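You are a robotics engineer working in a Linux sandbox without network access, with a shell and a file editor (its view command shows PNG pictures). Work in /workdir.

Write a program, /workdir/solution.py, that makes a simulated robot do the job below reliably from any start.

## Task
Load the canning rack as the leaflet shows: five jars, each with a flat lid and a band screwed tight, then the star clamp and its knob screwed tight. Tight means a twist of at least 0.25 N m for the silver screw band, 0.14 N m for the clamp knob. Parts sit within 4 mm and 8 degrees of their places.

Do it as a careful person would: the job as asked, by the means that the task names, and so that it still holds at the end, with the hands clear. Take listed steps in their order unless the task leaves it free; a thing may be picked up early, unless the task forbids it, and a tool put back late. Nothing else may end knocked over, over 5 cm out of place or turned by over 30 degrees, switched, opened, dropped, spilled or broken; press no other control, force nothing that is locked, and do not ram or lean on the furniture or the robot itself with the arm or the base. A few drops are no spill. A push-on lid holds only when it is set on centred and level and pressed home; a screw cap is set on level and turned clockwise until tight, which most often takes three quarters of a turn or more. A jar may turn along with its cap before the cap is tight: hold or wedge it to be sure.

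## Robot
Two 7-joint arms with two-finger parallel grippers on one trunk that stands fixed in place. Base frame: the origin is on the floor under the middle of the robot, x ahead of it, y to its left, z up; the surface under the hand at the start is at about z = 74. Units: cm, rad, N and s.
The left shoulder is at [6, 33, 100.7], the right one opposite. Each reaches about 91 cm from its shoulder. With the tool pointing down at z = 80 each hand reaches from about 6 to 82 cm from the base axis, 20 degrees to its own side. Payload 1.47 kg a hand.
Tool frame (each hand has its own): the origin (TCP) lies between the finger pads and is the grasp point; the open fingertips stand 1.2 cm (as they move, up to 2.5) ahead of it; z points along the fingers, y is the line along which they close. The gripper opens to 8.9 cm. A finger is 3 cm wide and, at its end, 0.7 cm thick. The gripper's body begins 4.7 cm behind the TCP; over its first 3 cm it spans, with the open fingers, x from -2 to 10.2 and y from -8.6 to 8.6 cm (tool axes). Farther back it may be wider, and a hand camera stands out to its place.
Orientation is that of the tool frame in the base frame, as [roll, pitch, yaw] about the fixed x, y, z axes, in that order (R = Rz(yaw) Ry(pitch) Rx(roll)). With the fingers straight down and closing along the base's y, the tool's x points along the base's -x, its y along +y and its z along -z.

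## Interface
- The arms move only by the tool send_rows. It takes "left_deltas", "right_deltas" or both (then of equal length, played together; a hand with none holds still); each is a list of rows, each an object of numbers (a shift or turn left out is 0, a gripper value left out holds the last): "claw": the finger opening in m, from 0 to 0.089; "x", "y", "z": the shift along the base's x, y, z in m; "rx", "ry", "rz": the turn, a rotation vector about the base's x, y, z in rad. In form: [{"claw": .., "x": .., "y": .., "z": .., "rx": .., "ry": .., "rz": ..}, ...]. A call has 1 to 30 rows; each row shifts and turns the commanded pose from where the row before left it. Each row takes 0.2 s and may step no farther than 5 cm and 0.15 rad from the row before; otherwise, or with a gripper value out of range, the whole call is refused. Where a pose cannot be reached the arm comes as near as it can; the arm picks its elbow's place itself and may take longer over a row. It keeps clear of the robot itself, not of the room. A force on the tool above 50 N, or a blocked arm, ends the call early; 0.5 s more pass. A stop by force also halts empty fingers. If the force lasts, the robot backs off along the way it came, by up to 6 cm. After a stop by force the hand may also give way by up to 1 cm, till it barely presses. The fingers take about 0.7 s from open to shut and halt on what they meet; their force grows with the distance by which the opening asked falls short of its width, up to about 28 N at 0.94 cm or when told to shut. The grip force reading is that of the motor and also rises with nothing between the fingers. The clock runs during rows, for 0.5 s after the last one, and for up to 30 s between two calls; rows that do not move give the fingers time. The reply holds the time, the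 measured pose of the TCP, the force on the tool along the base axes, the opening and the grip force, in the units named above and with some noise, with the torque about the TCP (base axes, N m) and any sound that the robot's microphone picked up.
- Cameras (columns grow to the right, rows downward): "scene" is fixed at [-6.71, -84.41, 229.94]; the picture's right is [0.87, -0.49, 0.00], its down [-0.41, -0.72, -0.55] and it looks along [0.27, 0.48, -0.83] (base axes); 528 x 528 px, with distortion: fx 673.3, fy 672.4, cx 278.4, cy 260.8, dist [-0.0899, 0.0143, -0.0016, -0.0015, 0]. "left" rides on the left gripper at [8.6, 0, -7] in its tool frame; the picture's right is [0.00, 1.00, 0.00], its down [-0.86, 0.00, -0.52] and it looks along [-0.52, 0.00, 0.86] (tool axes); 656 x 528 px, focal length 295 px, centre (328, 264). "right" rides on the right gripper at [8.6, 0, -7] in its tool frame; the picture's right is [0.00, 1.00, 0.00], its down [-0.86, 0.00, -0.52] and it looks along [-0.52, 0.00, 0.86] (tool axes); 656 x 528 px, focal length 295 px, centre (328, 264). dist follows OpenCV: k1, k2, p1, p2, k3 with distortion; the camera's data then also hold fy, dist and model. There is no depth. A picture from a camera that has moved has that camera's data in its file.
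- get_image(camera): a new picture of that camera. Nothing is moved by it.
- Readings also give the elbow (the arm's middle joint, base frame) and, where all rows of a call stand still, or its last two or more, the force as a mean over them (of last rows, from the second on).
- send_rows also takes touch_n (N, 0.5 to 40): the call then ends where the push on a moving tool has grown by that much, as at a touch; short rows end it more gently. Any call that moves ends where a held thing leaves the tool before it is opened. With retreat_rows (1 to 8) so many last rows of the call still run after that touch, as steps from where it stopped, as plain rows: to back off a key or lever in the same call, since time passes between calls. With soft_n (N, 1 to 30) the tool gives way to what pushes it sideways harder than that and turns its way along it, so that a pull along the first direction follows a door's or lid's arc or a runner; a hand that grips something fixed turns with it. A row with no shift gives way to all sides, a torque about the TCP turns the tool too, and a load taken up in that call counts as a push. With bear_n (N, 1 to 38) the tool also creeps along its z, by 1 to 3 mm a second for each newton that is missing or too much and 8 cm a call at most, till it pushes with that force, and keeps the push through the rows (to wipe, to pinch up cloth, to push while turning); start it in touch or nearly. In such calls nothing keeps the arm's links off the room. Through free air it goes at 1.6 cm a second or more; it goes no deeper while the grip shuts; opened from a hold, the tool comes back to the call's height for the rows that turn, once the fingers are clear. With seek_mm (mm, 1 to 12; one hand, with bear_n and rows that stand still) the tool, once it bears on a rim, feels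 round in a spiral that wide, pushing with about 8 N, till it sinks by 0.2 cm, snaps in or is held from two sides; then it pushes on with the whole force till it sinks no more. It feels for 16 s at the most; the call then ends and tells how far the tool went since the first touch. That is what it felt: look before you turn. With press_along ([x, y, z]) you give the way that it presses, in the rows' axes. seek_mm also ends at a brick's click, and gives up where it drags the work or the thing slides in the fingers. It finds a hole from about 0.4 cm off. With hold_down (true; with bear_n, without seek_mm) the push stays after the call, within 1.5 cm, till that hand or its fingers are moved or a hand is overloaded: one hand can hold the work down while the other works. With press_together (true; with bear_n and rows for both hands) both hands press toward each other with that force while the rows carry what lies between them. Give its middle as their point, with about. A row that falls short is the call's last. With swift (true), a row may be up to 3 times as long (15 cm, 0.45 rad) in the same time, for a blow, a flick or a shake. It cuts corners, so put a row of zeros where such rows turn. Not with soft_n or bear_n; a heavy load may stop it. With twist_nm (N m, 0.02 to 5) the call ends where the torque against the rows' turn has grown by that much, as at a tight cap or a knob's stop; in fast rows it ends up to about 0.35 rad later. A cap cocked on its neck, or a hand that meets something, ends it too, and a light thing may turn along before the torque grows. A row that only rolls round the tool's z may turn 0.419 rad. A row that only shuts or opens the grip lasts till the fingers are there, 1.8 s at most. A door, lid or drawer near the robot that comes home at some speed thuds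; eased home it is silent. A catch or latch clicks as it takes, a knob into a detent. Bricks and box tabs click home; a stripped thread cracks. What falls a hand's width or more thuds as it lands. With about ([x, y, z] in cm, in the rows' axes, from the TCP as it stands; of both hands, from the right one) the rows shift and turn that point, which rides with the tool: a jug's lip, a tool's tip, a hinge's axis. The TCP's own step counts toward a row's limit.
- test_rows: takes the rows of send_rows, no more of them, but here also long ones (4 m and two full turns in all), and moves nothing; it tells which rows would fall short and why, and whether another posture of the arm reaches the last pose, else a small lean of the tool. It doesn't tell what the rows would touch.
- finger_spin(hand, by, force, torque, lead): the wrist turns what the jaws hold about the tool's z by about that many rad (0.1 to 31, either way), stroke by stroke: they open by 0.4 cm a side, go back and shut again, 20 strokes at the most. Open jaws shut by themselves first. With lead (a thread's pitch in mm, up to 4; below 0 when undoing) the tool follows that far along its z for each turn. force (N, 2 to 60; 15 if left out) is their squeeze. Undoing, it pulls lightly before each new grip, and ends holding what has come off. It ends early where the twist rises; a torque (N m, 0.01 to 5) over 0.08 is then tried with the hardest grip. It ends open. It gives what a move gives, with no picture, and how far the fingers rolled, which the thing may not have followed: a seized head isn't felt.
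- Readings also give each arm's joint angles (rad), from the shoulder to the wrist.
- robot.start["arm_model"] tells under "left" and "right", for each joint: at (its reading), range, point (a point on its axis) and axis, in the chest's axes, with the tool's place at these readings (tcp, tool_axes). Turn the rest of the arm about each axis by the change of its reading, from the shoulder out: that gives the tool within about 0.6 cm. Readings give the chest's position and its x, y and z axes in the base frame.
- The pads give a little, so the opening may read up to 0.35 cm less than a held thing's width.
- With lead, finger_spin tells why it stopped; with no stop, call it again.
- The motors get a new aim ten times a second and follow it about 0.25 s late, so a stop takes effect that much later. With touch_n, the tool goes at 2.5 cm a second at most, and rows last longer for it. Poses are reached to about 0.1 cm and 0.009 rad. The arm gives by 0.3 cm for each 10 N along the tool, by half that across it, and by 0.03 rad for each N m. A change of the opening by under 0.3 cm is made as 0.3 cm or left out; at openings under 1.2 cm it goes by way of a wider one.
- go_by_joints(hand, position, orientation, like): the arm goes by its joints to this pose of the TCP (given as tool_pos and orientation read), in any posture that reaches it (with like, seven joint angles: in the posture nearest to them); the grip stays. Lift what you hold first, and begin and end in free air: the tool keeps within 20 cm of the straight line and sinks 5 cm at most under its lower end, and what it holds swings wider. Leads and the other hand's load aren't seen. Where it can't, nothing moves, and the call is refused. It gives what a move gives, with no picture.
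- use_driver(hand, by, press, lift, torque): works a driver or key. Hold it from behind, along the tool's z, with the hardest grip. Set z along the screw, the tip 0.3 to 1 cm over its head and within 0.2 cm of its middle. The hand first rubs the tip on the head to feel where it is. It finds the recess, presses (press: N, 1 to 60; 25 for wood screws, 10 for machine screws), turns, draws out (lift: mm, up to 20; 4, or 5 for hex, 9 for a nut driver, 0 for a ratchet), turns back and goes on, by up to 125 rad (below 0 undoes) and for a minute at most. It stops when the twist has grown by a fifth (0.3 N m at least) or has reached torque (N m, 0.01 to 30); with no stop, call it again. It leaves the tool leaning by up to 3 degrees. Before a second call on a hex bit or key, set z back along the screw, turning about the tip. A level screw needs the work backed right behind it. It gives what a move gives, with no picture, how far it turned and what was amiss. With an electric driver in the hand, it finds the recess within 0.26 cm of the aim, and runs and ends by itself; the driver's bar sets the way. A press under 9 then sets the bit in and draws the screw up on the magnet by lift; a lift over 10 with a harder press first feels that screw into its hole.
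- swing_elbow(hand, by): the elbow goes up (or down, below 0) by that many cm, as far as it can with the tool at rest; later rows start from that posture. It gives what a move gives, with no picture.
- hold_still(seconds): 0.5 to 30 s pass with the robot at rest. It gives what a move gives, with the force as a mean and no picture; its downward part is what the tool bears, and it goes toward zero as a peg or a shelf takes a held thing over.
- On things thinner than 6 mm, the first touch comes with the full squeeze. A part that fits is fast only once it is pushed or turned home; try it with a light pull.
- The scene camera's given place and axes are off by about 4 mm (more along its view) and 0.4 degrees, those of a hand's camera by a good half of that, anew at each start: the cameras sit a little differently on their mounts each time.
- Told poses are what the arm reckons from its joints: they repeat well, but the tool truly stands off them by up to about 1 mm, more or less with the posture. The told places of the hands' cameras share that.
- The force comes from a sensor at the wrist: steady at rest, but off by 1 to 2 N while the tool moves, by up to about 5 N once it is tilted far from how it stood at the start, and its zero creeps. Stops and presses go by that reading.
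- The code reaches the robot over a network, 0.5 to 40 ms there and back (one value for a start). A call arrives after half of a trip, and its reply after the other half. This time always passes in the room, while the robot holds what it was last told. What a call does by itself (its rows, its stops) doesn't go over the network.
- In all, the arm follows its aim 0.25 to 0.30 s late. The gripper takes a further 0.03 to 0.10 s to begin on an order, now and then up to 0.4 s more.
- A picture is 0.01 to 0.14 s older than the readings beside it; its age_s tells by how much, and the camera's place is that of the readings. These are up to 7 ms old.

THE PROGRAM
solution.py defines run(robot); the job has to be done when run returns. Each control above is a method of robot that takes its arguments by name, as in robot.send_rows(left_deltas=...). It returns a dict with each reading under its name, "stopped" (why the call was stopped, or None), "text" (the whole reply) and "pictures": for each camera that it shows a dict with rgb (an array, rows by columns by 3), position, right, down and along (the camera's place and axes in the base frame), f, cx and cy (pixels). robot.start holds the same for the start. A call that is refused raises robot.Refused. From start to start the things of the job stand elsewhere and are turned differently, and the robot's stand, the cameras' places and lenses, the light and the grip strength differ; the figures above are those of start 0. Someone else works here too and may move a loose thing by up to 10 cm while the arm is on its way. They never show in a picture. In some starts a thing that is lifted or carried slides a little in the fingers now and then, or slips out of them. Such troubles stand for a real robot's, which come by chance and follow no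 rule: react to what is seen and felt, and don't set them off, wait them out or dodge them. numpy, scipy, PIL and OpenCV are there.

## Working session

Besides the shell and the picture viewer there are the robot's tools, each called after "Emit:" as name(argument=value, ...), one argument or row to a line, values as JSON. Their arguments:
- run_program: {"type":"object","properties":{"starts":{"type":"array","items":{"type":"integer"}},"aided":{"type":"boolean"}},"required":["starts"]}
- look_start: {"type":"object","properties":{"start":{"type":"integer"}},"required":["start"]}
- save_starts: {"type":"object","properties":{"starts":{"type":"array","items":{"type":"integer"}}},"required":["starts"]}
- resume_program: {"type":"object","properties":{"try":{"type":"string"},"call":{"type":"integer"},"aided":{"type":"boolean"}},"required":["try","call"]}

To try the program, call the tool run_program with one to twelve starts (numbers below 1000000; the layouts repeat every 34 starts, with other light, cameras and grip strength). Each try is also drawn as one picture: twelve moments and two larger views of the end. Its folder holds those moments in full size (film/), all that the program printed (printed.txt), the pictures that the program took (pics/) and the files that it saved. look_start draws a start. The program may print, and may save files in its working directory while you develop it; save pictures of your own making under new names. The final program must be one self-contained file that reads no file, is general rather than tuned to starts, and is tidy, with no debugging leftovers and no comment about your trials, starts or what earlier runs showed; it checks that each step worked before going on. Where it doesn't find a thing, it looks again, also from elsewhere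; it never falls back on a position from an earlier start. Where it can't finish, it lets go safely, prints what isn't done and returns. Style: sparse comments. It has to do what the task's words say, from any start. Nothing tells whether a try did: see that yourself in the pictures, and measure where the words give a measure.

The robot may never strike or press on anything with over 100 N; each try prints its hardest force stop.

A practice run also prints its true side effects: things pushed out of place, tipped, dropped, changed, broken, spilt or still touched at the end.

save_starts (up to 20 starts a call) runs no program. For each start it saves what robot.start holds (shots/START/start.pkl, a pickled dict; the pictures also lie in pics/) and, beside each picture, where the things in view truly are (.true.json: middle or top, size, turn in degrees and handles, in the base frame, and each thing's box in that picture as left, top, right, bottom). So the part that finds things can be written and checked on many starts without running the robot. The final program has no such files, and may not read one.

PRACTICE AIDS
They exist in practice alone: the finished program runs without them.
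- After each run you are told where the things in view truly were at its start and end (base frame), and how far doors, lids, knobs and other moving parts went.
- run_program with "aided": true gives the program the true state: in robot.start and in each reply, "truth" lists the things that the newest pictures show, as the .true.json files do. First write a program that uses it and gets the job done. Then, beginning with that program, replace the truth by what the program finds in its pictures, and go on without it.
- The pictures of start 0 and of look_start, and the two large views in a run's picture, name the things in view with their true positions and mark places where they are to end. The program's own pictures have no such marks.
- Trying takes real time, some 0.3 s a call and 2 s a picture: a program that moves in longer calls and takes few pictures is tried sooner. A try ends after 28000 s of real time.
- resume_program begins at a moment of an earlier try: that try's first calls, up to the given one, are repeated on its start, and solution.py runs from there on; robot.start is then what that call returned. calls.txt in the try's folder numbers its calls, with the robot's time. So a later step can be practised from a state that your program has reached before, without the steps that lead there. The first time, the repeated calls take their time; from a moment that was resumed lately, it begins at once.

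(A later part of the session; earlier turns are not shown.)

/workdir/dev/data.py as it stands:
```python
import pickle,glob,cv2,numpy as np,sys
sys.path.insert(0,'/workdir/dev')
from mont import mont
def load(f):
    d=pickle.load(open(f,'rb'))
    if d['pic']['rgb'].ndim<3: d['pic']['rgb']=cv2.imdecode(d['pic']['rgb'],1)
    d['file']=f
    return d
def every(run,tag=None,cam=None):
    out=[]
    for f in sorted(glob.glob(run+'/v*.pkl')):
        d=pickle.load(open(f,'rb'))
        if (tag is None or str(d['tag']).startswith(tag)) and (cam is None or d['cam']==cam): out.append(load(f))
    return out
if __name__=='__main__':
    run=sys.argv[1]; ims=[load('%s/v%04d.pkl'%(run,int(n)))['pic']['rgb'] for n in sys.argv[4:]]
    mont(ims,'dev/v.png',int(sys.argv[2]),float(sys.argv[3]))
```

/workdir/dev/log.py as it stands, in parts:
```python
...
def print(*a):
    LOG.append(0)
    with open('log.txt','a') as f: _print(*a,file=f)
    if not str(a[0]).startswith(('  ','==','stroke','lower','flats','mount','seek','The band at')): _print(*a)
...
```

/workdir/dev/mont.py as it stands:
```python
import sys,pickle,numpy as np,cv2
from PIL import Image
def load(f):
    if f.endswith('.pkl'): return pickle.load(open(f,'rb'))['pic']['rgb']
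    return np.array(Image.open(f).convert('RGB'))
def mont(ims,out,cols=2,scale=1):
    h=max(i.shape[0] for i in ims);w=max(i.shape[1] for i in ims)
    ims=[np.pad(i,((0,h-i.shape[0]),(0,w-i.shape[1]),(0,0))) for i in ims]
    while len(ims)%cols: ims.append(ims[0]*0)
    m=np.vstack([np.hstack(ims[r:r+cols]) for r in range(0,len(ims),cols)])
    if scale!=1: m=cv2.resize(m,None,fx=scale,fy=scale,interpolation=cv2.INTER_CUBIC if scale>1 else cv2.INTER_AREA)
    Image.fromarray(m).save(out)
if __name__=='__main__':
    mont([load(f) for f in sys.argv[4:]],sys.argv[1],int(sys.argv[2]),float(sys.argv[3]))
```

View /workdir/runs/028_start94/film.png

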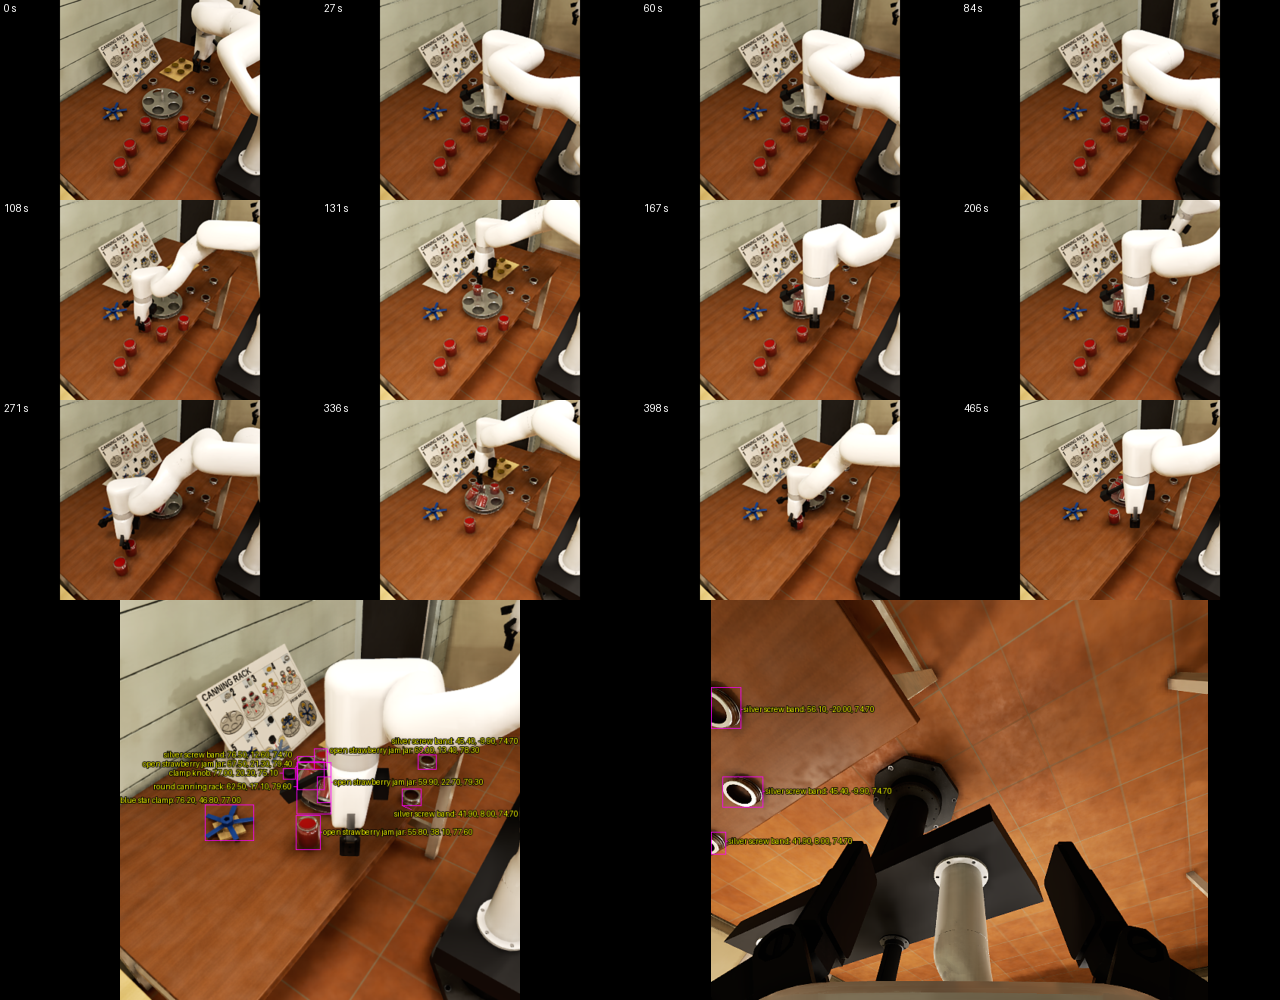

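```bash
cd /workdir; grep -n "Trouble\|^==" runs/028_start94/log.txt; n=$(grep -n "held thing left" runs/028_start94/log.txt | head -1 | cut -d: -f1); sed -n "$((n-14)),$((n+28))p" runs/028_start94/log.txt | sed -E "s/ j7.*J \[[^]]*\]//" | cut -c1-190
```

```text
64:== jar 4
95:== jar 0
112:Trouble: the left arm did not arrive (stopped in row 9 (left hand): the held thing left the tool; the commanded pose is now the measured one)
130:== jar 0
194:== jar 3
220:== jar 1
252:Trouble: the jar did not go into its hole
267:== jar 1
308:Trouble: the jar did not go into its hole
323:== jar 1
350:Trouble: the left arm did not arrive (None)
367:== jar 1
377:Trouble: the rack could not be measured
382:== jar 1
392:Trouble: the rack could not be measured
397:== jar 1
407:Trouble: the rack could not be measured
412:== jar 1
422:Trouble: the rack could not be measured
66 PIC left rack
  measure rack [59.46 25.98 74.  ] [-0.   -0.02] yaw 0.638 sup 0.89 scale 0.004
67 l t132 n1  p [57.25, 26.29, 94.02] o [3.138, 0.002, -0.134] F [0.1, 0.3, 0.0] Tz 0.0 g 7.16 0.1 
68 l t135 n9  p [35.53, 33.58, 90.02] o [-3.138, -0.003, 0.023] F [-0.1, 0.2, 0.3] Tz 0.0 g 7.16 0.0 
69 PIC left inspect jar
  measure jar [41.39 33.41 74.  ] [-0.11 -0.29] yaw 0.000 sup 1.00 scale 0.011
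70 l t136 n6  p [41.37, 33.5, 84.32] o [3.142, 0.005, 0.022] F [0.0, 0.1, -0.1] Tz 0.01 g 7.16 0.1 
71 PIC left hover jar
  measure jar [41.13 33.39 74.  ] [-0.27 -0.02] yaw 0.000 sup 0.54 scale 0.047
72 l t139 n10 {'touch_n': 4.0} p [41.39, 33.39, 79.74] o [3.14, -0.005, 0.023] F [0.2, 0.6, 0.1] Tz 0.01 g 7.16 0.0 
73 l t141 n1  p [41.4, 33.4, 79.74] o [3.14, -0.005, 0.014] F [-0.1, 0.5, 0.2] Tz -0.01 g 5.8 16.1 
      held jar [-0.01 -0.    2.14] tilt 0 yaw -19.0 [41.4, 33.4, 77.6]
74 l t142 n3  p [41.45, 33.32, 80.95] o [-3.142, 0.007, 0.014] F [0.2, 0.2, -2.2] Tz 0.0 g 5.8 16.4 
      held jar [-0.04  0.02  2.15] tilt 1 yaw -19.0 [41.4, 33.3, 78.8]
75 l t145 n10  p [64.04, 31.44, 84.68] o [3.14, 0.0, 0.722] F [0.1, 0.1, -0.1] Tz 0.0 g 5.16 0.0 stopped in row 9 (left hand): the held thing left the tool; the commanded pose is now the mea
Trouble: the left arm did not arrive (stopped in row 9 (left hand): the held thing left the tool; the commanded pose is now the measured one)
76 l t145 n1  p [64.04, 31.43, 84.68] o [3.138, -0.002, 0.721] F [-0.1, -0.1, -0.2] Tz 0.0 g 5.16 0.1 
77 l t146 n1  p [64.04, 31.43, 84.68] o [3.138, -0.002, 0.721] F [0.0, 0.1, -0.2] Tz 0.0 g 6.56 0.1 
78 l t148 n4  p [64.0, 31.46, 90.02] o [3.138, -0.002, 0.721] F [0.1, 0.4, -0.1] Tz 0.01 g 6.56 0.1 
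79 r t148 n1  p [34.98, -50.03, 103.05] o [3.141, 0.004, -0.524] F [0.0, 0.0, -0.2] Tz -0.01 g 8.88 0.1 
80 r t149 n2  p [34.98, -50.03, 103.05] o [3.141, 0.004, -0.524] F [0.1, -0.3, -0.1] Tz -0.01 g 8.88 0.0 
81 l t152 n10  p [57.22, 26.25, 93.95] o [-3.131, 0.002, -0.133] F [0.3, 0.3, 0.0] Tz 0.0 g 6.56 0.0 
82 PIC left rack
  measure rack [59.46 25.98 74.  ] [0. 0.] yaw 0.638 sup 0.84 scale 0.003
83 l t154 n5  p [59.59, 30.76, 90.46] o [3.131, -0.002, -0.037] F [0.2, 0.5, -0.2] Tz 0.0 g 6.56 0.1 
84 PIC left confirm jar
  measure jar [66.05 30.41 74.7 ] [ 0.57 -0.04] yaw 0.638 sup 0.72 scale 0.044
85 l t156 n7  p [60.54, 28.58, 94.45] o [-3.138, 0.0, 0.352] F [0.2, 0.0, -0.4] Tz 0.01 g 6.56 0.0 
86 PIC left confirm jar
  measure jar [66.01 30.66 74.7 ] [0.53 0.21] yaw 0.638 sup 0.58 scale 0.132
87 l t158 n10  p [61.58, 32.32, 99.55] o [-3.138, 0.002, -0.443] F [0.2, 0.3, 0.1] Tz 0.0 g 6.56 0.2 
88 PIC left confirm jar
  measure jar [65.94 30.33 74.7 ] [ 0.46 -0.12] yaw 0.638 sup 0.43 scale 0.154
== jar 0
89 l t161 n11  p [37.0, 51.96, 104.01] o [-3.14, -0.293, -0.002] F [0.0, 0.2, -0.3] Tz -0.01 g 6.56 0.0 
90 PIC left survey
91 l t164 n9  p [62.95, 52.02, 104.07] o [3.138, -0.429, 0.0] F [-0.2, 0.3, 0.0] Tz -0.02 g 6.56 0.0 
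92 PIC left survey
93 l t166 n10  p [35.04, 52.09, 102.94] o [-3.14, -0.007, 0.583] F [0.1, 0.3, 0.0] Tz 0.0 g 6.56 0.0 
94 l t170 n0 {'hand': 'left', 'position': [35.04, 52.09, 102.94], 'orientation': [-3.14, -0.007, 0.583], 'like': [-0.55, -0.6, 0.0, 2.5, 0.0, 1.1, 0.0]} p [35.03, 52.14, 102.96] o [3.14, -0.
95 l t173 n14  p [62.97, 15.89, 103.95] o [-3.14, -0.433, -0.002] F [0.1, 0.2, -0.3] Tz -0.01 g 6.56 0.0 
96 PIC left survey
97 l t176 n9  p [36.97, 13.98, 103.94] o [-3.141, -0.297, 0.002] F [0.2, 0.2, 0.1] Tz -0.01 g 6.56 0.1 
```

```bash
cd /workdir && python dev/data.py 028_start94 2 1.0 82 84 86 88 && python - <<'E'
import pickle,glob
for n in (71,82,84,90):
    d=pickle.load(open('runs/028_start94/v%04d.pkl'%n,'rb'))
    print(n,[(t['name'].split()[-1],t['centre'],t['tilt']) for t in d['truth'] if 'jar' in t['name'] or 'rack' in t['name']])
E
```

```text
Traceback (most recent call last):
  File "/workdir/dev/data.py", line 16, in <module>
    run=sys.argv[1]; ims=[load('%s/v%04d.pkl'%(run,int(n)))['pic']['rgb'] for n in sys.argv[4:]]
                          ~~~~^^^^^^^^^^^^^^^^^^^^^^^^^^^^^
  File "/workdir/dev/data.py", line 5, in load
    d=pickle.load(open(f,'rb'))
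                  ~~~~^^^^^^^^
FileNotFoundError: [Errno 2] No such file or directory: '028_start94/v0082.pkl'
```

View /workdir/dev/v.png

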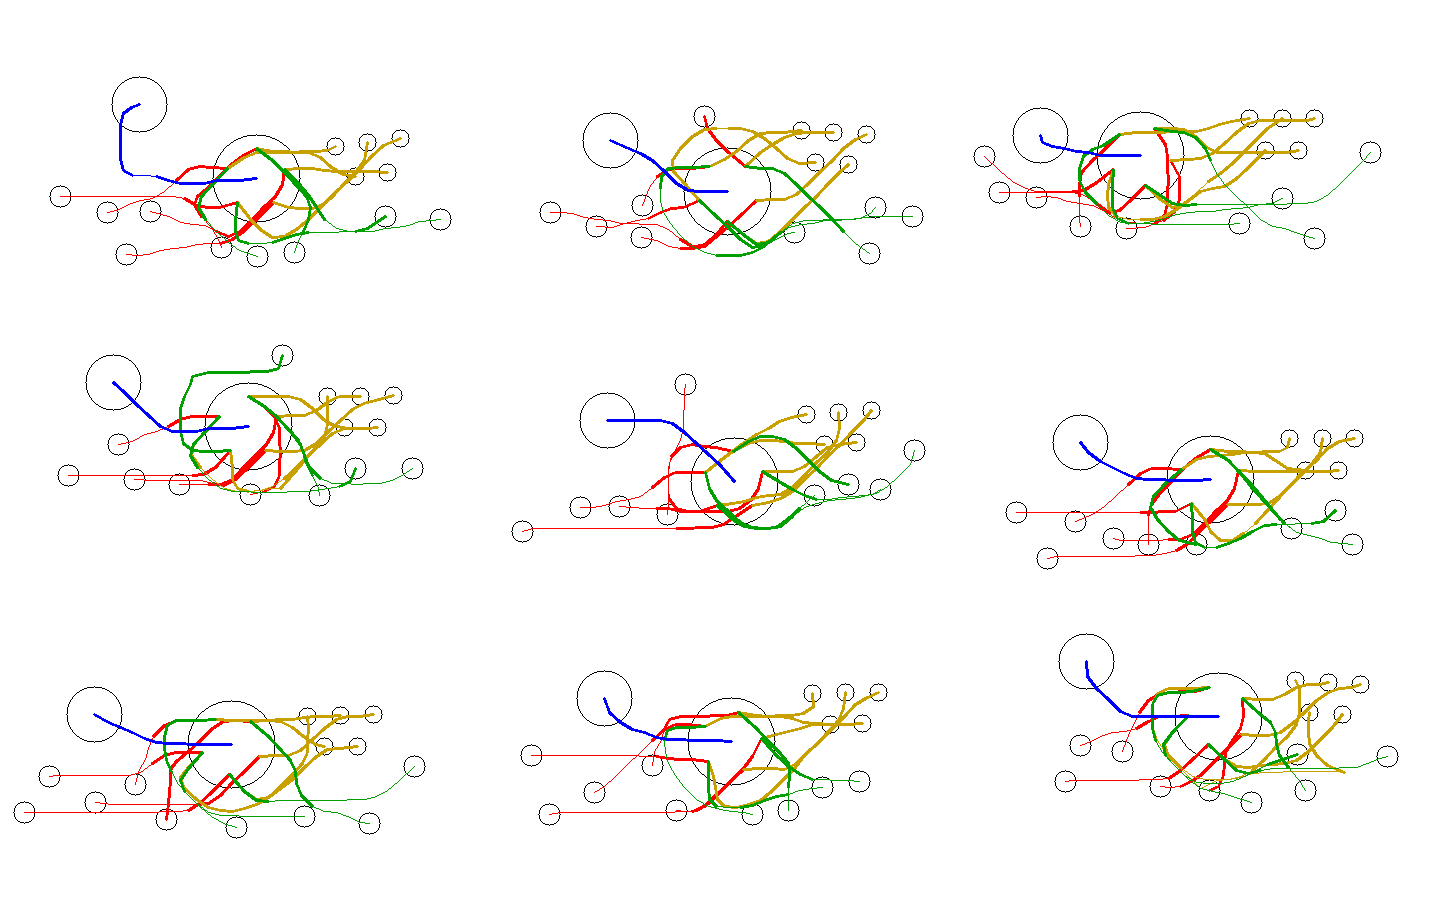

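```bash
cd /workdir && python dev/data.py runs/028_start94 2 1.0 82 84 86 88 && python - <<'E'
import pickle,glob
for n in (71,82,84,90):
    d=pickle.load(open('runs/028_start94/v%04d.pkl'%n,'rb'))
    print(n,[(t['name'].split()[-1],t['centre'],t['tilt']) for t in d['truth'] if 'jar' in t['name'] or 'rack' in t['name']])
E
```

```text
71 [('rack', [59.4, 26.0, 79.6], 0), ('jar', [41.4, 33.4, 77.6], 0), ('jar', [45.7, 45.0, 77.6], 0), ('jar', [49.6, 68.0, 77.6], 0), ('jar', [65.6, 21.7, 78.3], 0), ('jar', [52.6, 59.0, 77.6], 0)]
82 [('rack', [59.4, 26.0, 79.6], 0), ('jar', [57.6, 32.0, 79.4], 39), ('jar', [45.7, 45.0, 77.6], 0), ('jar', [49.6, 68.0, 77.6], 0), ('jar', [65.6, 21.7, 78.3], 0), ('jar', [52.6, 59.0, 77.6], 0)]
84 [('rack', [59.4, 26.0, 79.6], 0), ('jar', [57.6, 32.0, 79.4], 39), ('jar', [45.7, 45.0, 77.6], 0), ('jar', [49.6, 68.0, 77.6], 0), ('jar', [65.6, 21.7, 78.3], 0), ('jar', [52.6, 59.0, 77.6], 0)]
90 [('rack', [59.4, 26.0, 79.6], 0), ('jar', [57.6, 32.0, 79.4], 39), ('jar', [45.7, 45.0, 77.6], 0), ('jar', [49.6, 68.0, 77.6], 0), ('jar', [65.6, 21.7, 78.3], 0), ('jar', [52.6, 59.0, 77.6], 0)]
```

View /workdir/dev/v.png

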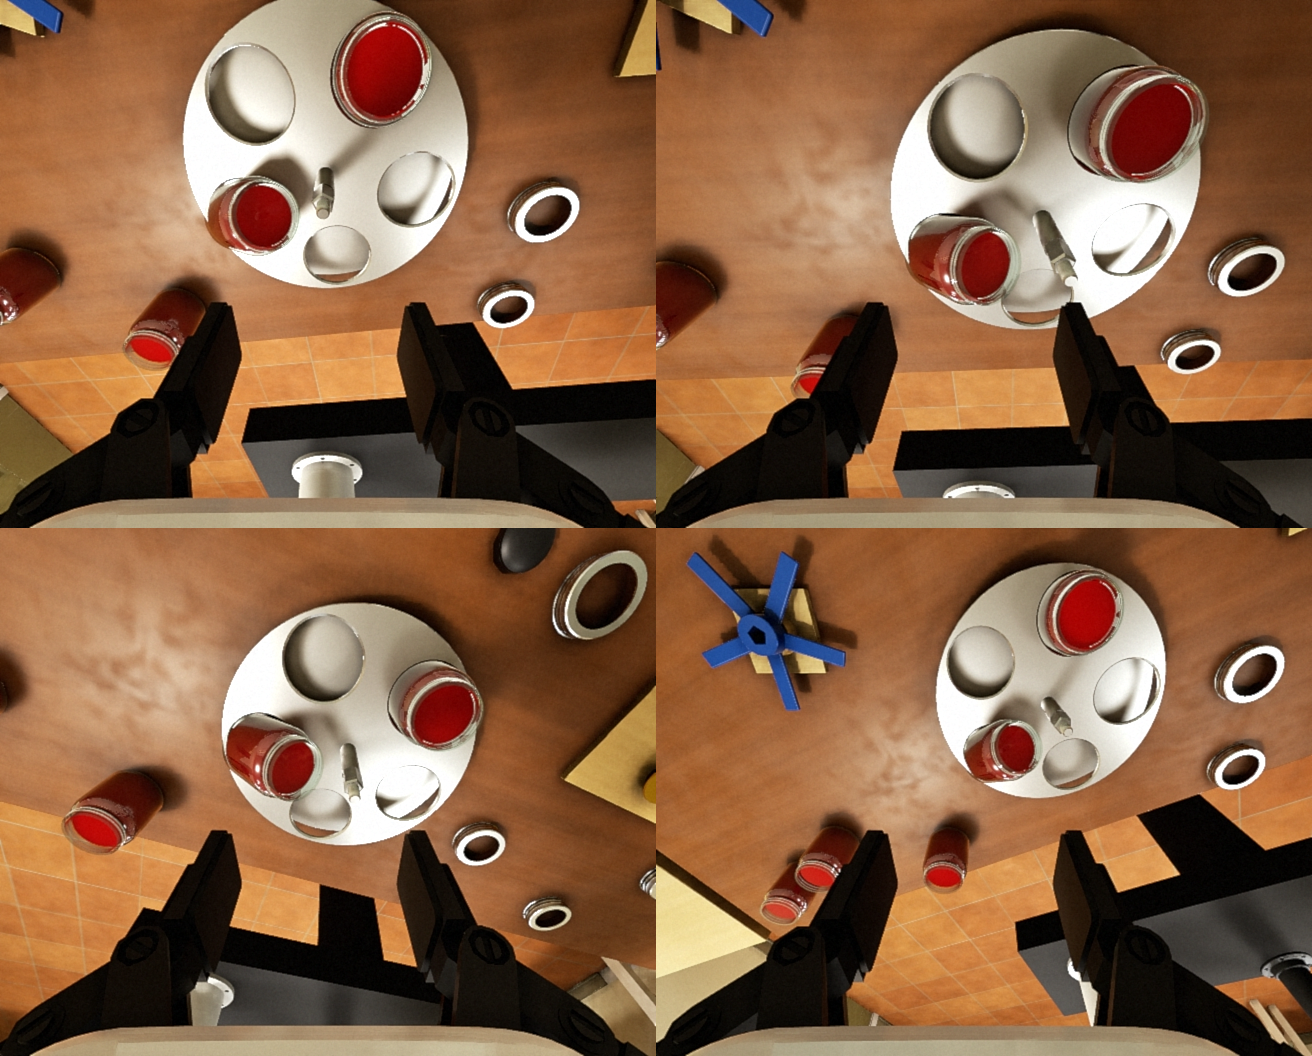

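```bash
cd /workdir && cat dev/slips.py; python dev/slips.py runs/028* 2>&1 | cut -c1-200 | head -60
```

```text
import sys,re,numpy as np
for R in sys.argv[1:]:
    cur=None; n=0; out=[]
    for l in open(R+'/log.txt'):
        m=re.match(r'(\d+) [lr] t',l)
        if m: n=int(m.group(1)); g=float(re.search(r' g (\S+) (\S+)',l).group(2)); 
        if m and g<8: cur=None
        if 'left the tool' in l: out.append('LEFT@%d'%n)
        m=re.match(r'\s+held (\w+) \[(.*?)\] tilt (\S+)',l)
        if m:
            v=np.array([float(x) for x in m.group(2).split()]+[float(m.group(3))/30])
            if np.linalg.norm(v[:2])>1.5 : continue
            if cur is not None and cur[0]==m.group(1) and abs(v-cur[1]).max()>0.22: out.append('%s@%d%s'%(cur[0],n,(v-cur[1]).round(2)))
            cur=(m.group(1),v)
    print(R,' '.join(out)[:900])
runs/028_start100 lid@188[ 0.05  0.02  0.49 -0.03] clamp@525[ 0.02 -0.02  0.08  0.27] clamp@526[-0.03 -0.02 -0.09 -0.27] clamp@544[ 0.01 -0.08 -1.73  0.  ] clamp@545[-0.04 -0.05 -0.44  0.  ] clamp@548
runs/028_start111 lid@375[ 0.15  0.14 -0.23  0.  ] clamp@559[ 0.19 -0.17 -2.13  0.  ] clamp@566[-0.25 -0.83 -0.14  0.  ] clamp@578[-0.3  -0.8  -0.08  0.  ] clamp@585[-0.24 -0.84 -0.11  0.  ] clamp@593
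runs/028_start119 lid@272[ 0.01 -0.04 -0.23  0.  ] lid@329[ 0.13 -0.02 -0.25  0.  ] lid@374[ 0.19  0.02 -2.44  0.  ] lid@379[-0.12 -0.23 -0.31  0.03] lid@387[-0.13 -0.23 -0.15  0.  ] lid@444[-0.17 -0.
runs/028_start135 jar@96[-0.05  0.03  0.32  0.03] lid@368[-0.15  0.14 -0.26  0.  ] lid@408[-0.19  0.06 -2.5   0.  ] lid@413[-0.11 -0.02 -0.25  0.  ] lid@421[-0.18 -0.06 -0.25  0.  ] clamp@535[ 0.28 -0
runs/028_start139 jar@142[0.72 0.   1.25 0.  ] LEFT@190 LEFT@190 lid@365[ 0.26  0.09 -0.23  0.  ] band@406[-0.03 -0.01 -0.06  0.23] lid@517[ 0.12 -0.04 -2.41  0.  ] clamp@690[ 0.36  0.05 -2.11  0.  ] 
runs/028_start68 lid@255[ 0.   -0.16 -0.23  0.  ] lid@297[ 0.01  0.   -1.49  0.  ] lid@298[-0.1  -0.21 -1.07  0.  ] lid@304[ 0.18 -0.1  -0.32  0.03] band@457[-0.07  0.02 -0.11  0.3 ] band@459[ 0.06 -0
runs/028_start86 lid@430[-0.07  0.03 -1.39  0.  ] lid@431[-0.03  0.22 -0.93  0.  ] lid@437[ 0.26 -0.16 -0.24  0.  ] lid@445[ 0.26  0.25 -0.14 -0.03] clamp@559[-0.07  0.   -2.1   0.  ] clamp@565[-0.18 
runs/028_start88 jar@72[0.03 0.08 0.27 0.  ] jar@122[-0.01  0.01  0.74  0.  ] lid@187[ 0.05 -0.06  0.44 -0.03] lid@241[-0.12  0.02 -0.24  0.  ] lid@297[-0.02 -0.05 -0.27  0.  ] lid@353[-0.09  0.05 -0.
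runs/028_start91 lid@525[-0.13  0.18 -2.41  0.  ] lid@530[ 0.1   0.09 -0.24  0.  ] clamp@594[-0.05 -0.02 -2.12  0.  ] clamp@600[-0.68 -0.75 -0.12  0.  ] clamp@611[-0.65 -0.84 -0.07  0.  ] clamp@618[-0
runs/028_start92 lid@411[ 0.29  0.07 -2.52  0.  ] lid@484[ 0.    0.19 -0.36 -0.07] clamp@552[ 0.02 -0.22 -2.09  0.  ] clamp@556[ 0.14 -0.79 -0.05  0.  ] clamp@565[ 0.1  -0.83 -0.04  0.  ] clamp@573[ 0
runs/028_start94 LEFT@75 LEFT@75 jar@129[ 0.21 -0.06 -0.06  0.87] jar@163[-0.05 -0.02  0.71  0.1 ]
runs/028_start96 lid@442[ 0.37 -0.02 -2.39  0.  ] clamp@533[ 0.04 -0.03 -2.15  0.  ] clamp@540[-0.57 -0.86 -0.06  0.  ] clamp@551[-0.57 -0.81 -0.07  0.  ] clamp@559[-0.58 -0.84 -0.07  0.  ] clamp@567[
```

```bash
cd /workdir && for r in 139 91; do echo "-- $r"; grep -n "Trouble\|^==" runs/028_start$r/log.txt | tr '\n' ';' | cut -c1-1500; echo; done; n=$(grep -n "held thing left" runs/028_start139/log.txt | head -1 | cut -d: -f1); sed -n "$((n-5)),$((n+2))p" runs/028_start139/log.txt | sed -E "s/ j7.*J \[[^]]*\]//" | cut -c1-190;  n=$(grep -n "nothing bears" runs/028_start91/log.txt | head -1 | cut -d: -f1); sed -n "$((n-10)),$((n+16))p" runs/028_start91/log.txt | sed -E "s/ j7.*J \[[^]]*\]//" | cut -c1-190
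```

```text
-- 139
62:== jar 0;88:== jar 4;114:== jar 1;140:== jar 3;151:Trouble: the jar is no longer under the hand;156:== jar 3;168:Trouble: the jar has been moved;173:== jar 3;199:== jar 2;230:== lid 0;257:== lid 1;297:Trouble: the left arm did not arrive (stopped in row 7 (left hand): the held thing left the tool; the commanded pose is now the measured one);315:== lid 1;359:== lid 4;387:== lid 2;414:== lid 3;441:== band 0;534:== band 1;625:== band 4;743:== band 2;760:Trouble: there is no room for the hand with the band;775:== band 2;792:Trouble: there is no room for the hand with the band;807:== band 2;811:Trouble: there is no room for the hand with the band;816:== band 2;924:== band 3;1056:== star 5;1083:== knob 5;1094:Trouble: the knob is no longer under the hand;1099:== knob 5;

-- 91
77:== jar 4;103:== jar 0;124:Trouble: nothing bears the jar;141:== jar 0;167:== jar 3;193:== jar 1;219:== jar 2;245:== lid 0;294:== lid 1;343:== lid 4;371:== lid 2;398:== lid 3;425:== band 0;518:== band 1;620:== band 4;751:== band 2;853:== band 3;947:== star 5;975:== knob 5;

187 l t325 n5 {'touch_n': 4.0} p [49.94, 2.15, 76.36] o [-3.141, 0.003, -1.913] F [0.1, 0.0, 0.2] Tz 0.02 g 6.2 0.0 
188 l t326 n1  p [50.01, 2.11, 76.33] o [-3.141, 0.003, -1.913] F [0.1, -0.2, 0.2] Tz 0.02 g 4.75 18.3 
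      held lid [ 0.11 -0.03  2.13] tilt 0 yaw 44.0 [50.0, 2.0, 74.2]
189 l t328 n5  p [49.99, 2.08, 79.75] o [-3.141, 0.003, -1.913] F [0.4, -0.1, 0.1] Tz 0.02 g 4.75 17.6 
      held lid [ 0.08 -0.03  2.15] tilt 0 yaw 44.0 [50.0, 2.0, 77.6]
190 l t329 n22  p [49.08, 12.6, 79.78] o [3.14, -0.007, -1.417] F [0.3, -0.4, 0.2] Tz 0.01 g 3.99 0.1 stopped in row 7 (left hand): the held thing left the tool; the commanded pose is now th
Trouble: the left arm did not arrive (stopped in row 7 (left hand): the held thing left the tool; the commanded pose is now the measured one)
191 l t330 n1  p [49.07, 12.62, 79.78] o [3.14, -0.007, -1.417] F [0.3, -0.2, 0.3] Tz 0.01 g 4.32 0.2 
82 l t149 n10 {'touch_n': 4.0} p [55.11, 33.62, 79.68] o [-3.14, -0.002, 0.005] F [-0.1, 0.0, 0.7] Tz 0.0 g 7.2 0.0 
83 l t150 n1  p [55.1, 33.65, 79.69] o [3.141, -0.002, 0.014] F [0.1, -0.1, 0.6] Tz 0.0 g 5.76 16.2 
      held jar [-0.1   0.05  2.09] tilt 0 yaw -83.0 [55.0, 33.6, 77.6]
84 l t152 n4  p [55.1, 33.68, 82.09] o [3.14, 0.007, 0.014] F [0.1, 0.2, -1.8] Tz 0.0 g 5.76 16.9 
      held jar [-0.09 -0.02  2.09] tilt 0 yaw -83.0 [55.0, 33.7, 80.0]
85 l t154 n8  p [71.14, 15.65, 84.64] o [-3.141, -0.005, 0.436] F [0.1, 0.1, -1.4] Tz -0.01 g 5.76 16.5 
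      held jar [-0.07  0.03  2.04] tilt 0 yaw -59.0 [71.1, 15.6, 82.6]
86 l t159 n25 {'touch_n': 7.0} p [71.14, 15.57, 80.38] o [-3.139, -0.005, 0.434] F [-2.6, 0.5, 4.2] Tz 0.0 g 5.76 16.8 
      held jar [-0.03 -0.04  2.08] tilt 0 yaw -59.0 [71.1, 15.6, 78.3]
lower jar [ 0.03 -0.04 -0.01] [-2.6  0.5  4.2]
Trouble: nothing bears the jar
87 l t160 n1  p [71.14, 15.57, 80.38] o [-3.139, -0.005, 0.434] F [-2.5, 0.5, 4.2] Tz -0.01 g 5.76 16.1 
      held jar [-0.03 -0.04  2.08] tilt 0 yaw -59.0 [71.1, 15.6, 78.3]
88 l t162 n6  p [71.13, 15.63, 84.27] o [-3.139, -0.005, 0.434] F [0.3, 0.2, -1.9] Tz 0.0 g 5.76 16.2 
      held jar [-0.05  0.02  2.07] tilt 0 yaw -59.0 [71.1, 15.6, 82.2]
89 l t163 n2  p [71.14, 15.53, 84.68] o [-3.139, -0.005, 0.434] F [0.2, 0.3, -1.7] Tz 0.0 g 5.76 16.9 
      held jar [-0.06  0.02  2.08] tilt 0 yaw -59.0 [71.1, 15.5, 82.6]
90 l t165 n6  p [55.95, 30.01, 84.69] o [3.133, 0.0, -0.058] F [0.2, -0.1, -1.9] Tz 0.0 g 5.76 16.5 
      held jar [-0.05 -0.01  2.09] tilt 1 yaw -87.0 [55.9, 30.0, 82.6]
91 l t171 n28 {'touch_n': 4.0} p [55.96, 30.0, 79.7] o [-3.139, -0.005, -0.057] F [0.0, 0.1, -1.7] Tz 0.0 g 5.76 16.2 stopped in row 27 (left hand): the force on the tool changed by as much 
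      held jar [-0.07  0.01  2.1 ] tilt 0 yaw -87.0 [55.9, 30.0, 77.6]
lower jar [-0.05  0.04  0.01] [ 0.   0.1 -1.7]
92 l t172 n1  p [55.97, 30.0, 79.71] o [-3.139, -0.005, -0.057] F [0.0, 0.1, 0.4] Tz 0.0 g 6.84 0.1 
93 l t173 n4  p [55.95, 29.98, 83.55] o [-3.139, -0.005, -0.057] F [0.0, 0.1, 0.1] Tz -0.01 g 6.84 0.0 
94 l t175 n5  p [56.0, 29.95, 90.07] o [-3.139, -0.005, -0.057] F [0.3, -0.2, 0.2] Tz 0.0 g 6.84 0.1 
95 r t175 n1  p [35.08, -49.95, 103.02] o [3.14, -0.002, -0.534] F [0.0, 0.0, -0.1] Tz -0.01 g 8.87 0.0 
96 r t176 n2  p [35.08, -49.95, 103.02] o [3.14, -0.002, -0.534] F [-0.2, 0.0, -0.2] Tz 0.0 g 8.87 0.2 
```

```bash
cd /workdir && sed -n "743,830p;1083,1110p" runs/028_start139/log.txt | sed -E "s/ j7.*J \[[^]]*\]//; s/ F \[.*Tz [^ ]*//" | cut -c1-150; grep "  loose" runs/028_start139/log.txt | tail -2
```

```text
== band 2
458 r t805 n6  p [62.95, 8.2, 93.99] o [3.14, -0.054, 0.623] g 6.47 0.1 
459 PIC right rack
  measure rack [65.47  9.96 74.  ] [ 0.02 -0.03] yaw 0.004 sup 0.56 scale -0.024
460 r t807 n6  p [54.59, 10.14, 90.54] o [-3.138, -0.052, 0.725] g 6.47 0.0 
461 PIC right confirm lid
  measure lid [59.4 14.4 81.6] [0.02 0.05] yaw 0.004 sup 0.83 scale 0.007
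462 r t808 n1  p [54.62, 10.12, 90.52] o [-3.14, -0.049, 0.728] g 6.86 0.1 
463 r t811 n15  p [70.6, -39.63, 90.02] o [-3.138, -0.051, -0.101] g 6.86 0.1 
464 PIC right inspect band
  measure band [ 76.06 -40.1   74.  ] [-0.03 -0.03] yaw 0.000 sup 1.00 scale 0.010
465 r t813 n7  p [76.07, -40.03, 78.65] o [3.136, -0.047, -0.099] g 6.86 0.1 
466 PIC right hover band
  measure band [ 76.05 -40.07  74.  ] [-0.01  0.03] yaw 0.000 sup 1.00 scale 0.021
467 r t815 n5 {'touch_n': 4.0} p [76.08, -40.08, 76.5] o [-3.138, -0.051, -0.101] g 6.86 0.1 
468 r t816 n1  p [76.09, -40.08, 76.52] o [-3.138, -0.052, -0.101] g 5.51 15.7 
      held band [  2.7  -41.87   2.11] tilt 0 yaw -31.0 [83.1, 1.3, 74.7]
Trouble: there is no room for the hand with the band
469 l t817 n1  p [35.03, 52.02, 103.01] o [3.141, 0.0, 0.579] g 6.44 0.1 
470 l t818 n2  p [35.03, 52.02, 103.01] o [3.141, 0.0, 0.579] g 6.44 0.0 
471 r t819 n1  p [76.09, -40.08, 76.52] o [-3.138, -0.052, -0.101] g 5.51 16.0 
      held band [  2.7  -41.87   2.11] tilt 0 yaw -31.0 [83.1, 1.3, 74.7]
472 r t821 n5  p [76.06, -40.07, 80.19] o [-3.138, -0.051, -0.101] g 5.51 15.8 
      held band [  2.55 -41.85   5.78] tilt 0 yaw -31.0 [83.1, 1.3, 74.7]
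473 r t822 n2  p [76.06, -37.96, 80.06] o [3.136, -0.047, -0.075] g 5.51 16.4 
      held band [  3.82 -39.71   5.32] tilt 0 yaw -31.0 [83.1, 1.3, 74.7]
474 r t826 n21 {'touch_n': 4.0} p [76.09, -37.98, 76.52] o [-3.138, -0.052, -0.075] g 5.51 15.9 stopped in row 21 (right hand): the force on the tool 
      held band [  3.95 -39.69   2.17] tilt 0 yaw -31.0 [83.1, 1.3, 74.7]
lower band [ 0.06 -0.01  0.  ] [0.2 0.6 1.3]
475 r t827 n1  p [76.09, -37.98, 76.51] o [-3.138, -0.052, -0.075] g 6.47 0.1 
476 r t828 n3  p [76.04, -37.99, 77.97] o [3.136, -0.049, -0.075] g 6.47 0.1 
477 r t831 n8  p [76.01, -37.94, 90.08] o [-3.138, -0.052, -0.075] g 6.47 0.1 
== band 2
478 r t834 n14  p [63.07, 8.15, 94.07] o [-3.14, -0.049, 0.632] g 6.47 0.0 
479 PIC right rack
  measure rack [65.43  9.98 74.  ] [-0.03  0.02] yaw 0.004 sup 0.57 scale -0.012
480 r t836 n6  p [54.61, 10.12, 90.41] o [3.136, -0.045, 0.723] g 6.47 0.1 
481 PIC right confirm lid
  measure lid [59.41 14.4  81.6 ] [0.06 0.04] yaw 0.004 sup 0.85 scale 0.008
482 r t837 n1  p [54.62, 10.12, 90.4] o [3.136, -0.045, 0.723] g 6.86 0.1 
483 r t840 n15  p [70.43, -37.65, 90.02] o [-3.136, -0.052, -0.073] g 6.86 0.1 
484 PIC right inspect band
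  measure band [ 76.08 -37.96  74.  ] [0.08 0.04] yaw 0.026 sup 1.00 scale 0.008
485 r t843 n7  p [76.09, -37.97, 78.7] o [3.14, -0.051, -0.072] g 6.86 0.1 
486 PIC right hover band
  measure band [ 76.05 -37.96  74.  ] [-0.03  0.  ] yaw 0.026 sup 1.00 scale 0.023
487 r t844 n5 {'touch_n': 4.0} p [76.07, -37.96, 76.48] o [3.14, -0.051, -0.072] g 6.86 0.1 
488 r t846 n1  p [76.07, -37.96, 76.47] o [3.14, -0.051, -0.072] g 5.51 15.9 
      held band [  4.09 -39.67   1.92] tilt 0 yaw -31.0 [83.1, 1.3, 74.7]
Trouble: there is no room for the hand with the band
489 l t846 n1  p [35.02, 52.02, 103.01] o [3.142, 0.0, 0.58] g 6.44 0.1 
490 l t847 n2  p [35.02, 52.02, 103.01] o [3.142, 0.0, 0.58] g 6.44 0.1 
491 r t848 n1  p [76.07, -37.96, 76.47] o [3.14, -0.051, -0.072] g 5.51 16.0 
      held band [  4.09 -39.67   1.92] tilt 0 yaw -31.0 [83.1, 1.3, 74.7]
492 r t850 n5  p [76.08, -37.94, 80.07] o [3.14, -0.051, -0.072] g 5.51 15.9 
      held band [  3.9  -39.65   5.51] tilt 0 yaw -31.0 [83.1, 1.3, 74.7]
493 r t851 n2  p [76.01, -38.01, 80.09] o [3.14, -0.051, -0.072] g 5.51 15.7 
      held band [  3.96 -39.73   5.54] tilt 0 yaw -31.0 [83.1, 1.3, 74.7]
494 r t856 n22 {'touch_n': 4.0} p [75.99, -38.0, 76.5] o [-3.136, -0.054, -0.063] g 5.51 16.3 stopped in row 22 (right hand): the force on the tool ch
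      held band [  4.52 -39.66   2.27] tilt 0 yaw -31.0 [83.1, 1.3, 74.7]
lower band [0.01 0.01 0.03] [0.7 0.6 1.6]
495 r t857 n1  p [75.98, -37.99, 76.48] o [-3.136, -0.054, -0.063] g 6.47 0.0 
496 r t858 n3  p [76.0, -38.01, 77.97] o [3.138, -0.051, -0.071] g 6.47 0.1 
497 r t860 n8  p [76.04, -38.01, 90.03] o [3.138, -0.051, -0.071] g 6.44 0.1 
== band 2
498 r t863 n14  p [62.86, 8.21, 93.9] o [-3.131, -0.051, 0.626] g 6.44 0.1 
499 PIC right rack
  measure rack [65.47  9.99 74.  ] [0.03 0.01] yaw 0.004 sup 0.55 scale -0.010
Trouble: there is no room for the hand with the band
500 l t864 n1  p [35.02, 52.03, 103.01] o [3.142, 0.0, 0.58] g 6.44 0.0 
501 l t865 n2  p [35.02, 52.02, 103.01] o [3.142, 0.0, 0.58] g 6.44 0.0 
502 r t866 n1  p [62.87, 8.2, 93.94] o [-3.131, -0.051, 0.626] g 6.47 0.1 
503 r t867 n2  p [62.91, 8.19, 93.94] o [3.138, -0.045, 0.627] g 6.47 0.0 
== band 2
504 r t868 n4  p [62.34, 7.72, 94.03] o [3.14, -0.107, 0.628] g 6.47 0.0 
505 PIC right rack
  measure rack [65.45  9.96 74.  ] [-0.02 -0.03] yaw 0.004 sup 0.59 scale -0.025
506 r t870 n6  p [53.55, 10.95, 90.48] o [3.138, -0.098, 0.525] g 6.47 0.0 
507 PIC right confirm lid
  measure lid [59.39 14.36 81.6 ] [0.03 0.01] yaw 0.004 sup 0.54 scale 0.032
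508 r t871 n1  p [53.55, 10.95, 90.47] o [3.138, -0.096, 0.527] g 6.86 0.0 
509 r t875 n15  p [69.73, -37.52, 89.99] o [-3.136, -0.105, -0.07] g 6.86 0.1 
510 PIC right inspect band
  measure band [ 76.01 -37.98  74.  ] [0.01 0.02] yaw 0.035 sup 1.00 scale 0.010
511 r t877 n7  p [75.98, -37.93, 78.66] o [3.14, -0.099, -0.07] g 6.83 0.0 
512 PIC right hover band
  measure band [ 76.   -37.97  74.  ] [-0.    0.01] yaw 0.035 sup 1.00 scale 0.017
513 r t878 n5 {'touch_n': 4.0} p [75.97, -37.97, 76.57] o [3.14, -0.101, -0.068] g 6.83 0.1 
== knob 5
654 l t1129 n1  p [63.04, 12.91, 93.98] o [3.136, -0.054, -0.887] g 4.79 0.0 
655 l t1132 n8  p [76.59, 24.63, 90.09] o [3.138, -0.55, -1.241] g 4.79 0.1 
656 PIC left inspect knob
  measure knob [80.08 14.36 74.  ] [0.13 0.05] yaw 0.000 sup 0.68 scale 0.014
657 l t1135 n14  p [68.06, 12.5, 94.01] o [-3.137, -0.548, 0.145] g 4.79 0.1 
658 PIC left inspect knob
  measure knob [80.01 14.26 74.  ] [ 0.06 -0.04] yaw 0.000 sup 0.99 scale 0.043
659 l t1139 n16  p [79.82, 14.91, 80.11] o [-3.14, -0.55, -1.243] g 4.79 0.1 
660 PIC left hover knob
  measure knob [80.38 14.42 74.  ] [0.37 0.15] yaw 0.000 sup 0.39 scale 0.008
Trouble: the knob is no longer under the hand
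661 l t1140 n1  p [79.82, 14.9, 80.2] o [-3.14, -0.552, -1.243] g 4.79 0.0 
662 l t1141 n6  p [79.82, 14.86, 90.01] o [-3.14, -0.55, -1.243] g 4.79 0.1 
663 r t1142 n1  p [34.95, -50.02, 102.98] o [3.14, 0.003, -0.531] g 6.44 0.0 
664 r t1143 n2  p [34.95, -50.02, 102.98] o [3.14, 0.003, -0.531] g 6.44 0.1 
== knob 5
665 l t1144 n1  p [79.81, 14.86, 89.99] o [-3.14, -0.55, -1.243] g 4.79 0.0 
666 l t1146 n6  p [76.58, 24.53, 89.95] o [3.14, -0.555, -1.248] g 4.79 0.0 
667 PIC left inspect knob
  measure knob [80.1  14.34 74.  ] [0.09 0.08] yaw 0.000 sup 0.71 scale 0.020
668 l t1150 n14  p [68.17, 12.5, 94.04] o [-3.14, -0.543, 0.15] g 4.79 0.1 
669 PIC left inspect knob
  measure knob [79.98 14.28 74.  ] [-0.02  0.01] yaw 0.000 sup 0.96 scale 0.032
670 l t1153 n16  p [79.67, 14.85, 80.03] o [3.138, -0.551, -1.246] g 4.79 0.0 
671 PIC left hover knob
  measure knob [80.18 14.29 74.  ] [0.2  0.01] yaw 0.000 sup 0.46 scale 0.028
672 l t1155 n7 {'touch_n': 4.0} p [79.78, 14.97, 77.03] o [3.14, -0.551, -1.246] g 4.79 0.1 
  loose [('star', 76.3, 43.0, 76.2), ('band', 76.3, -40.0, 74.0), ('band', 48.4, -7.3, 74.0), ('band', 55.1, -16.5, 74.0), ('band', 55.2, -30.8, 74.0), ('band', 83.2, 1.2, 74.0), ('lid', 73.2, -26.0, 75.8), ('lid', 73.1, -17.7, 75.8), ('lid', 73.0, -9.4, 75.8), ('lid', 65.3, -21.9, 75.8), ('lid', 65.2, -13.6, 75.8), ('jar', 48.5, 9.2, 74.0), ('jar', 52.3, 38.1, 74.0), ('jar', 60.7, 42.0, 74.0), ('jar', 53.4, 54.9, 74.0), ('jar', 51.2, 27.3, 74.0), ('knob', 80.2, 14.2, 74.0)]
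  loose [('star', 76.2, 43.2, 76.2), ('band', 83.0, 1.3, 74.0), ('band', 48.1, -7.9, 74.0), ('band', 54.7, -16.9, 74.0), ('band', 54.8, -31.0, 74.0), ('band', 76.1, -40.1, 74.0), ('lid', 73.0, -26.2, 75.8), ('lid', 72.9, -18.1, 75.8), ('lid', 65.2, -22.3, 75.8), ('lid', 49.6, 10.4, 75.8), ('knob', 79.9, 14.3, 74.0)]
```

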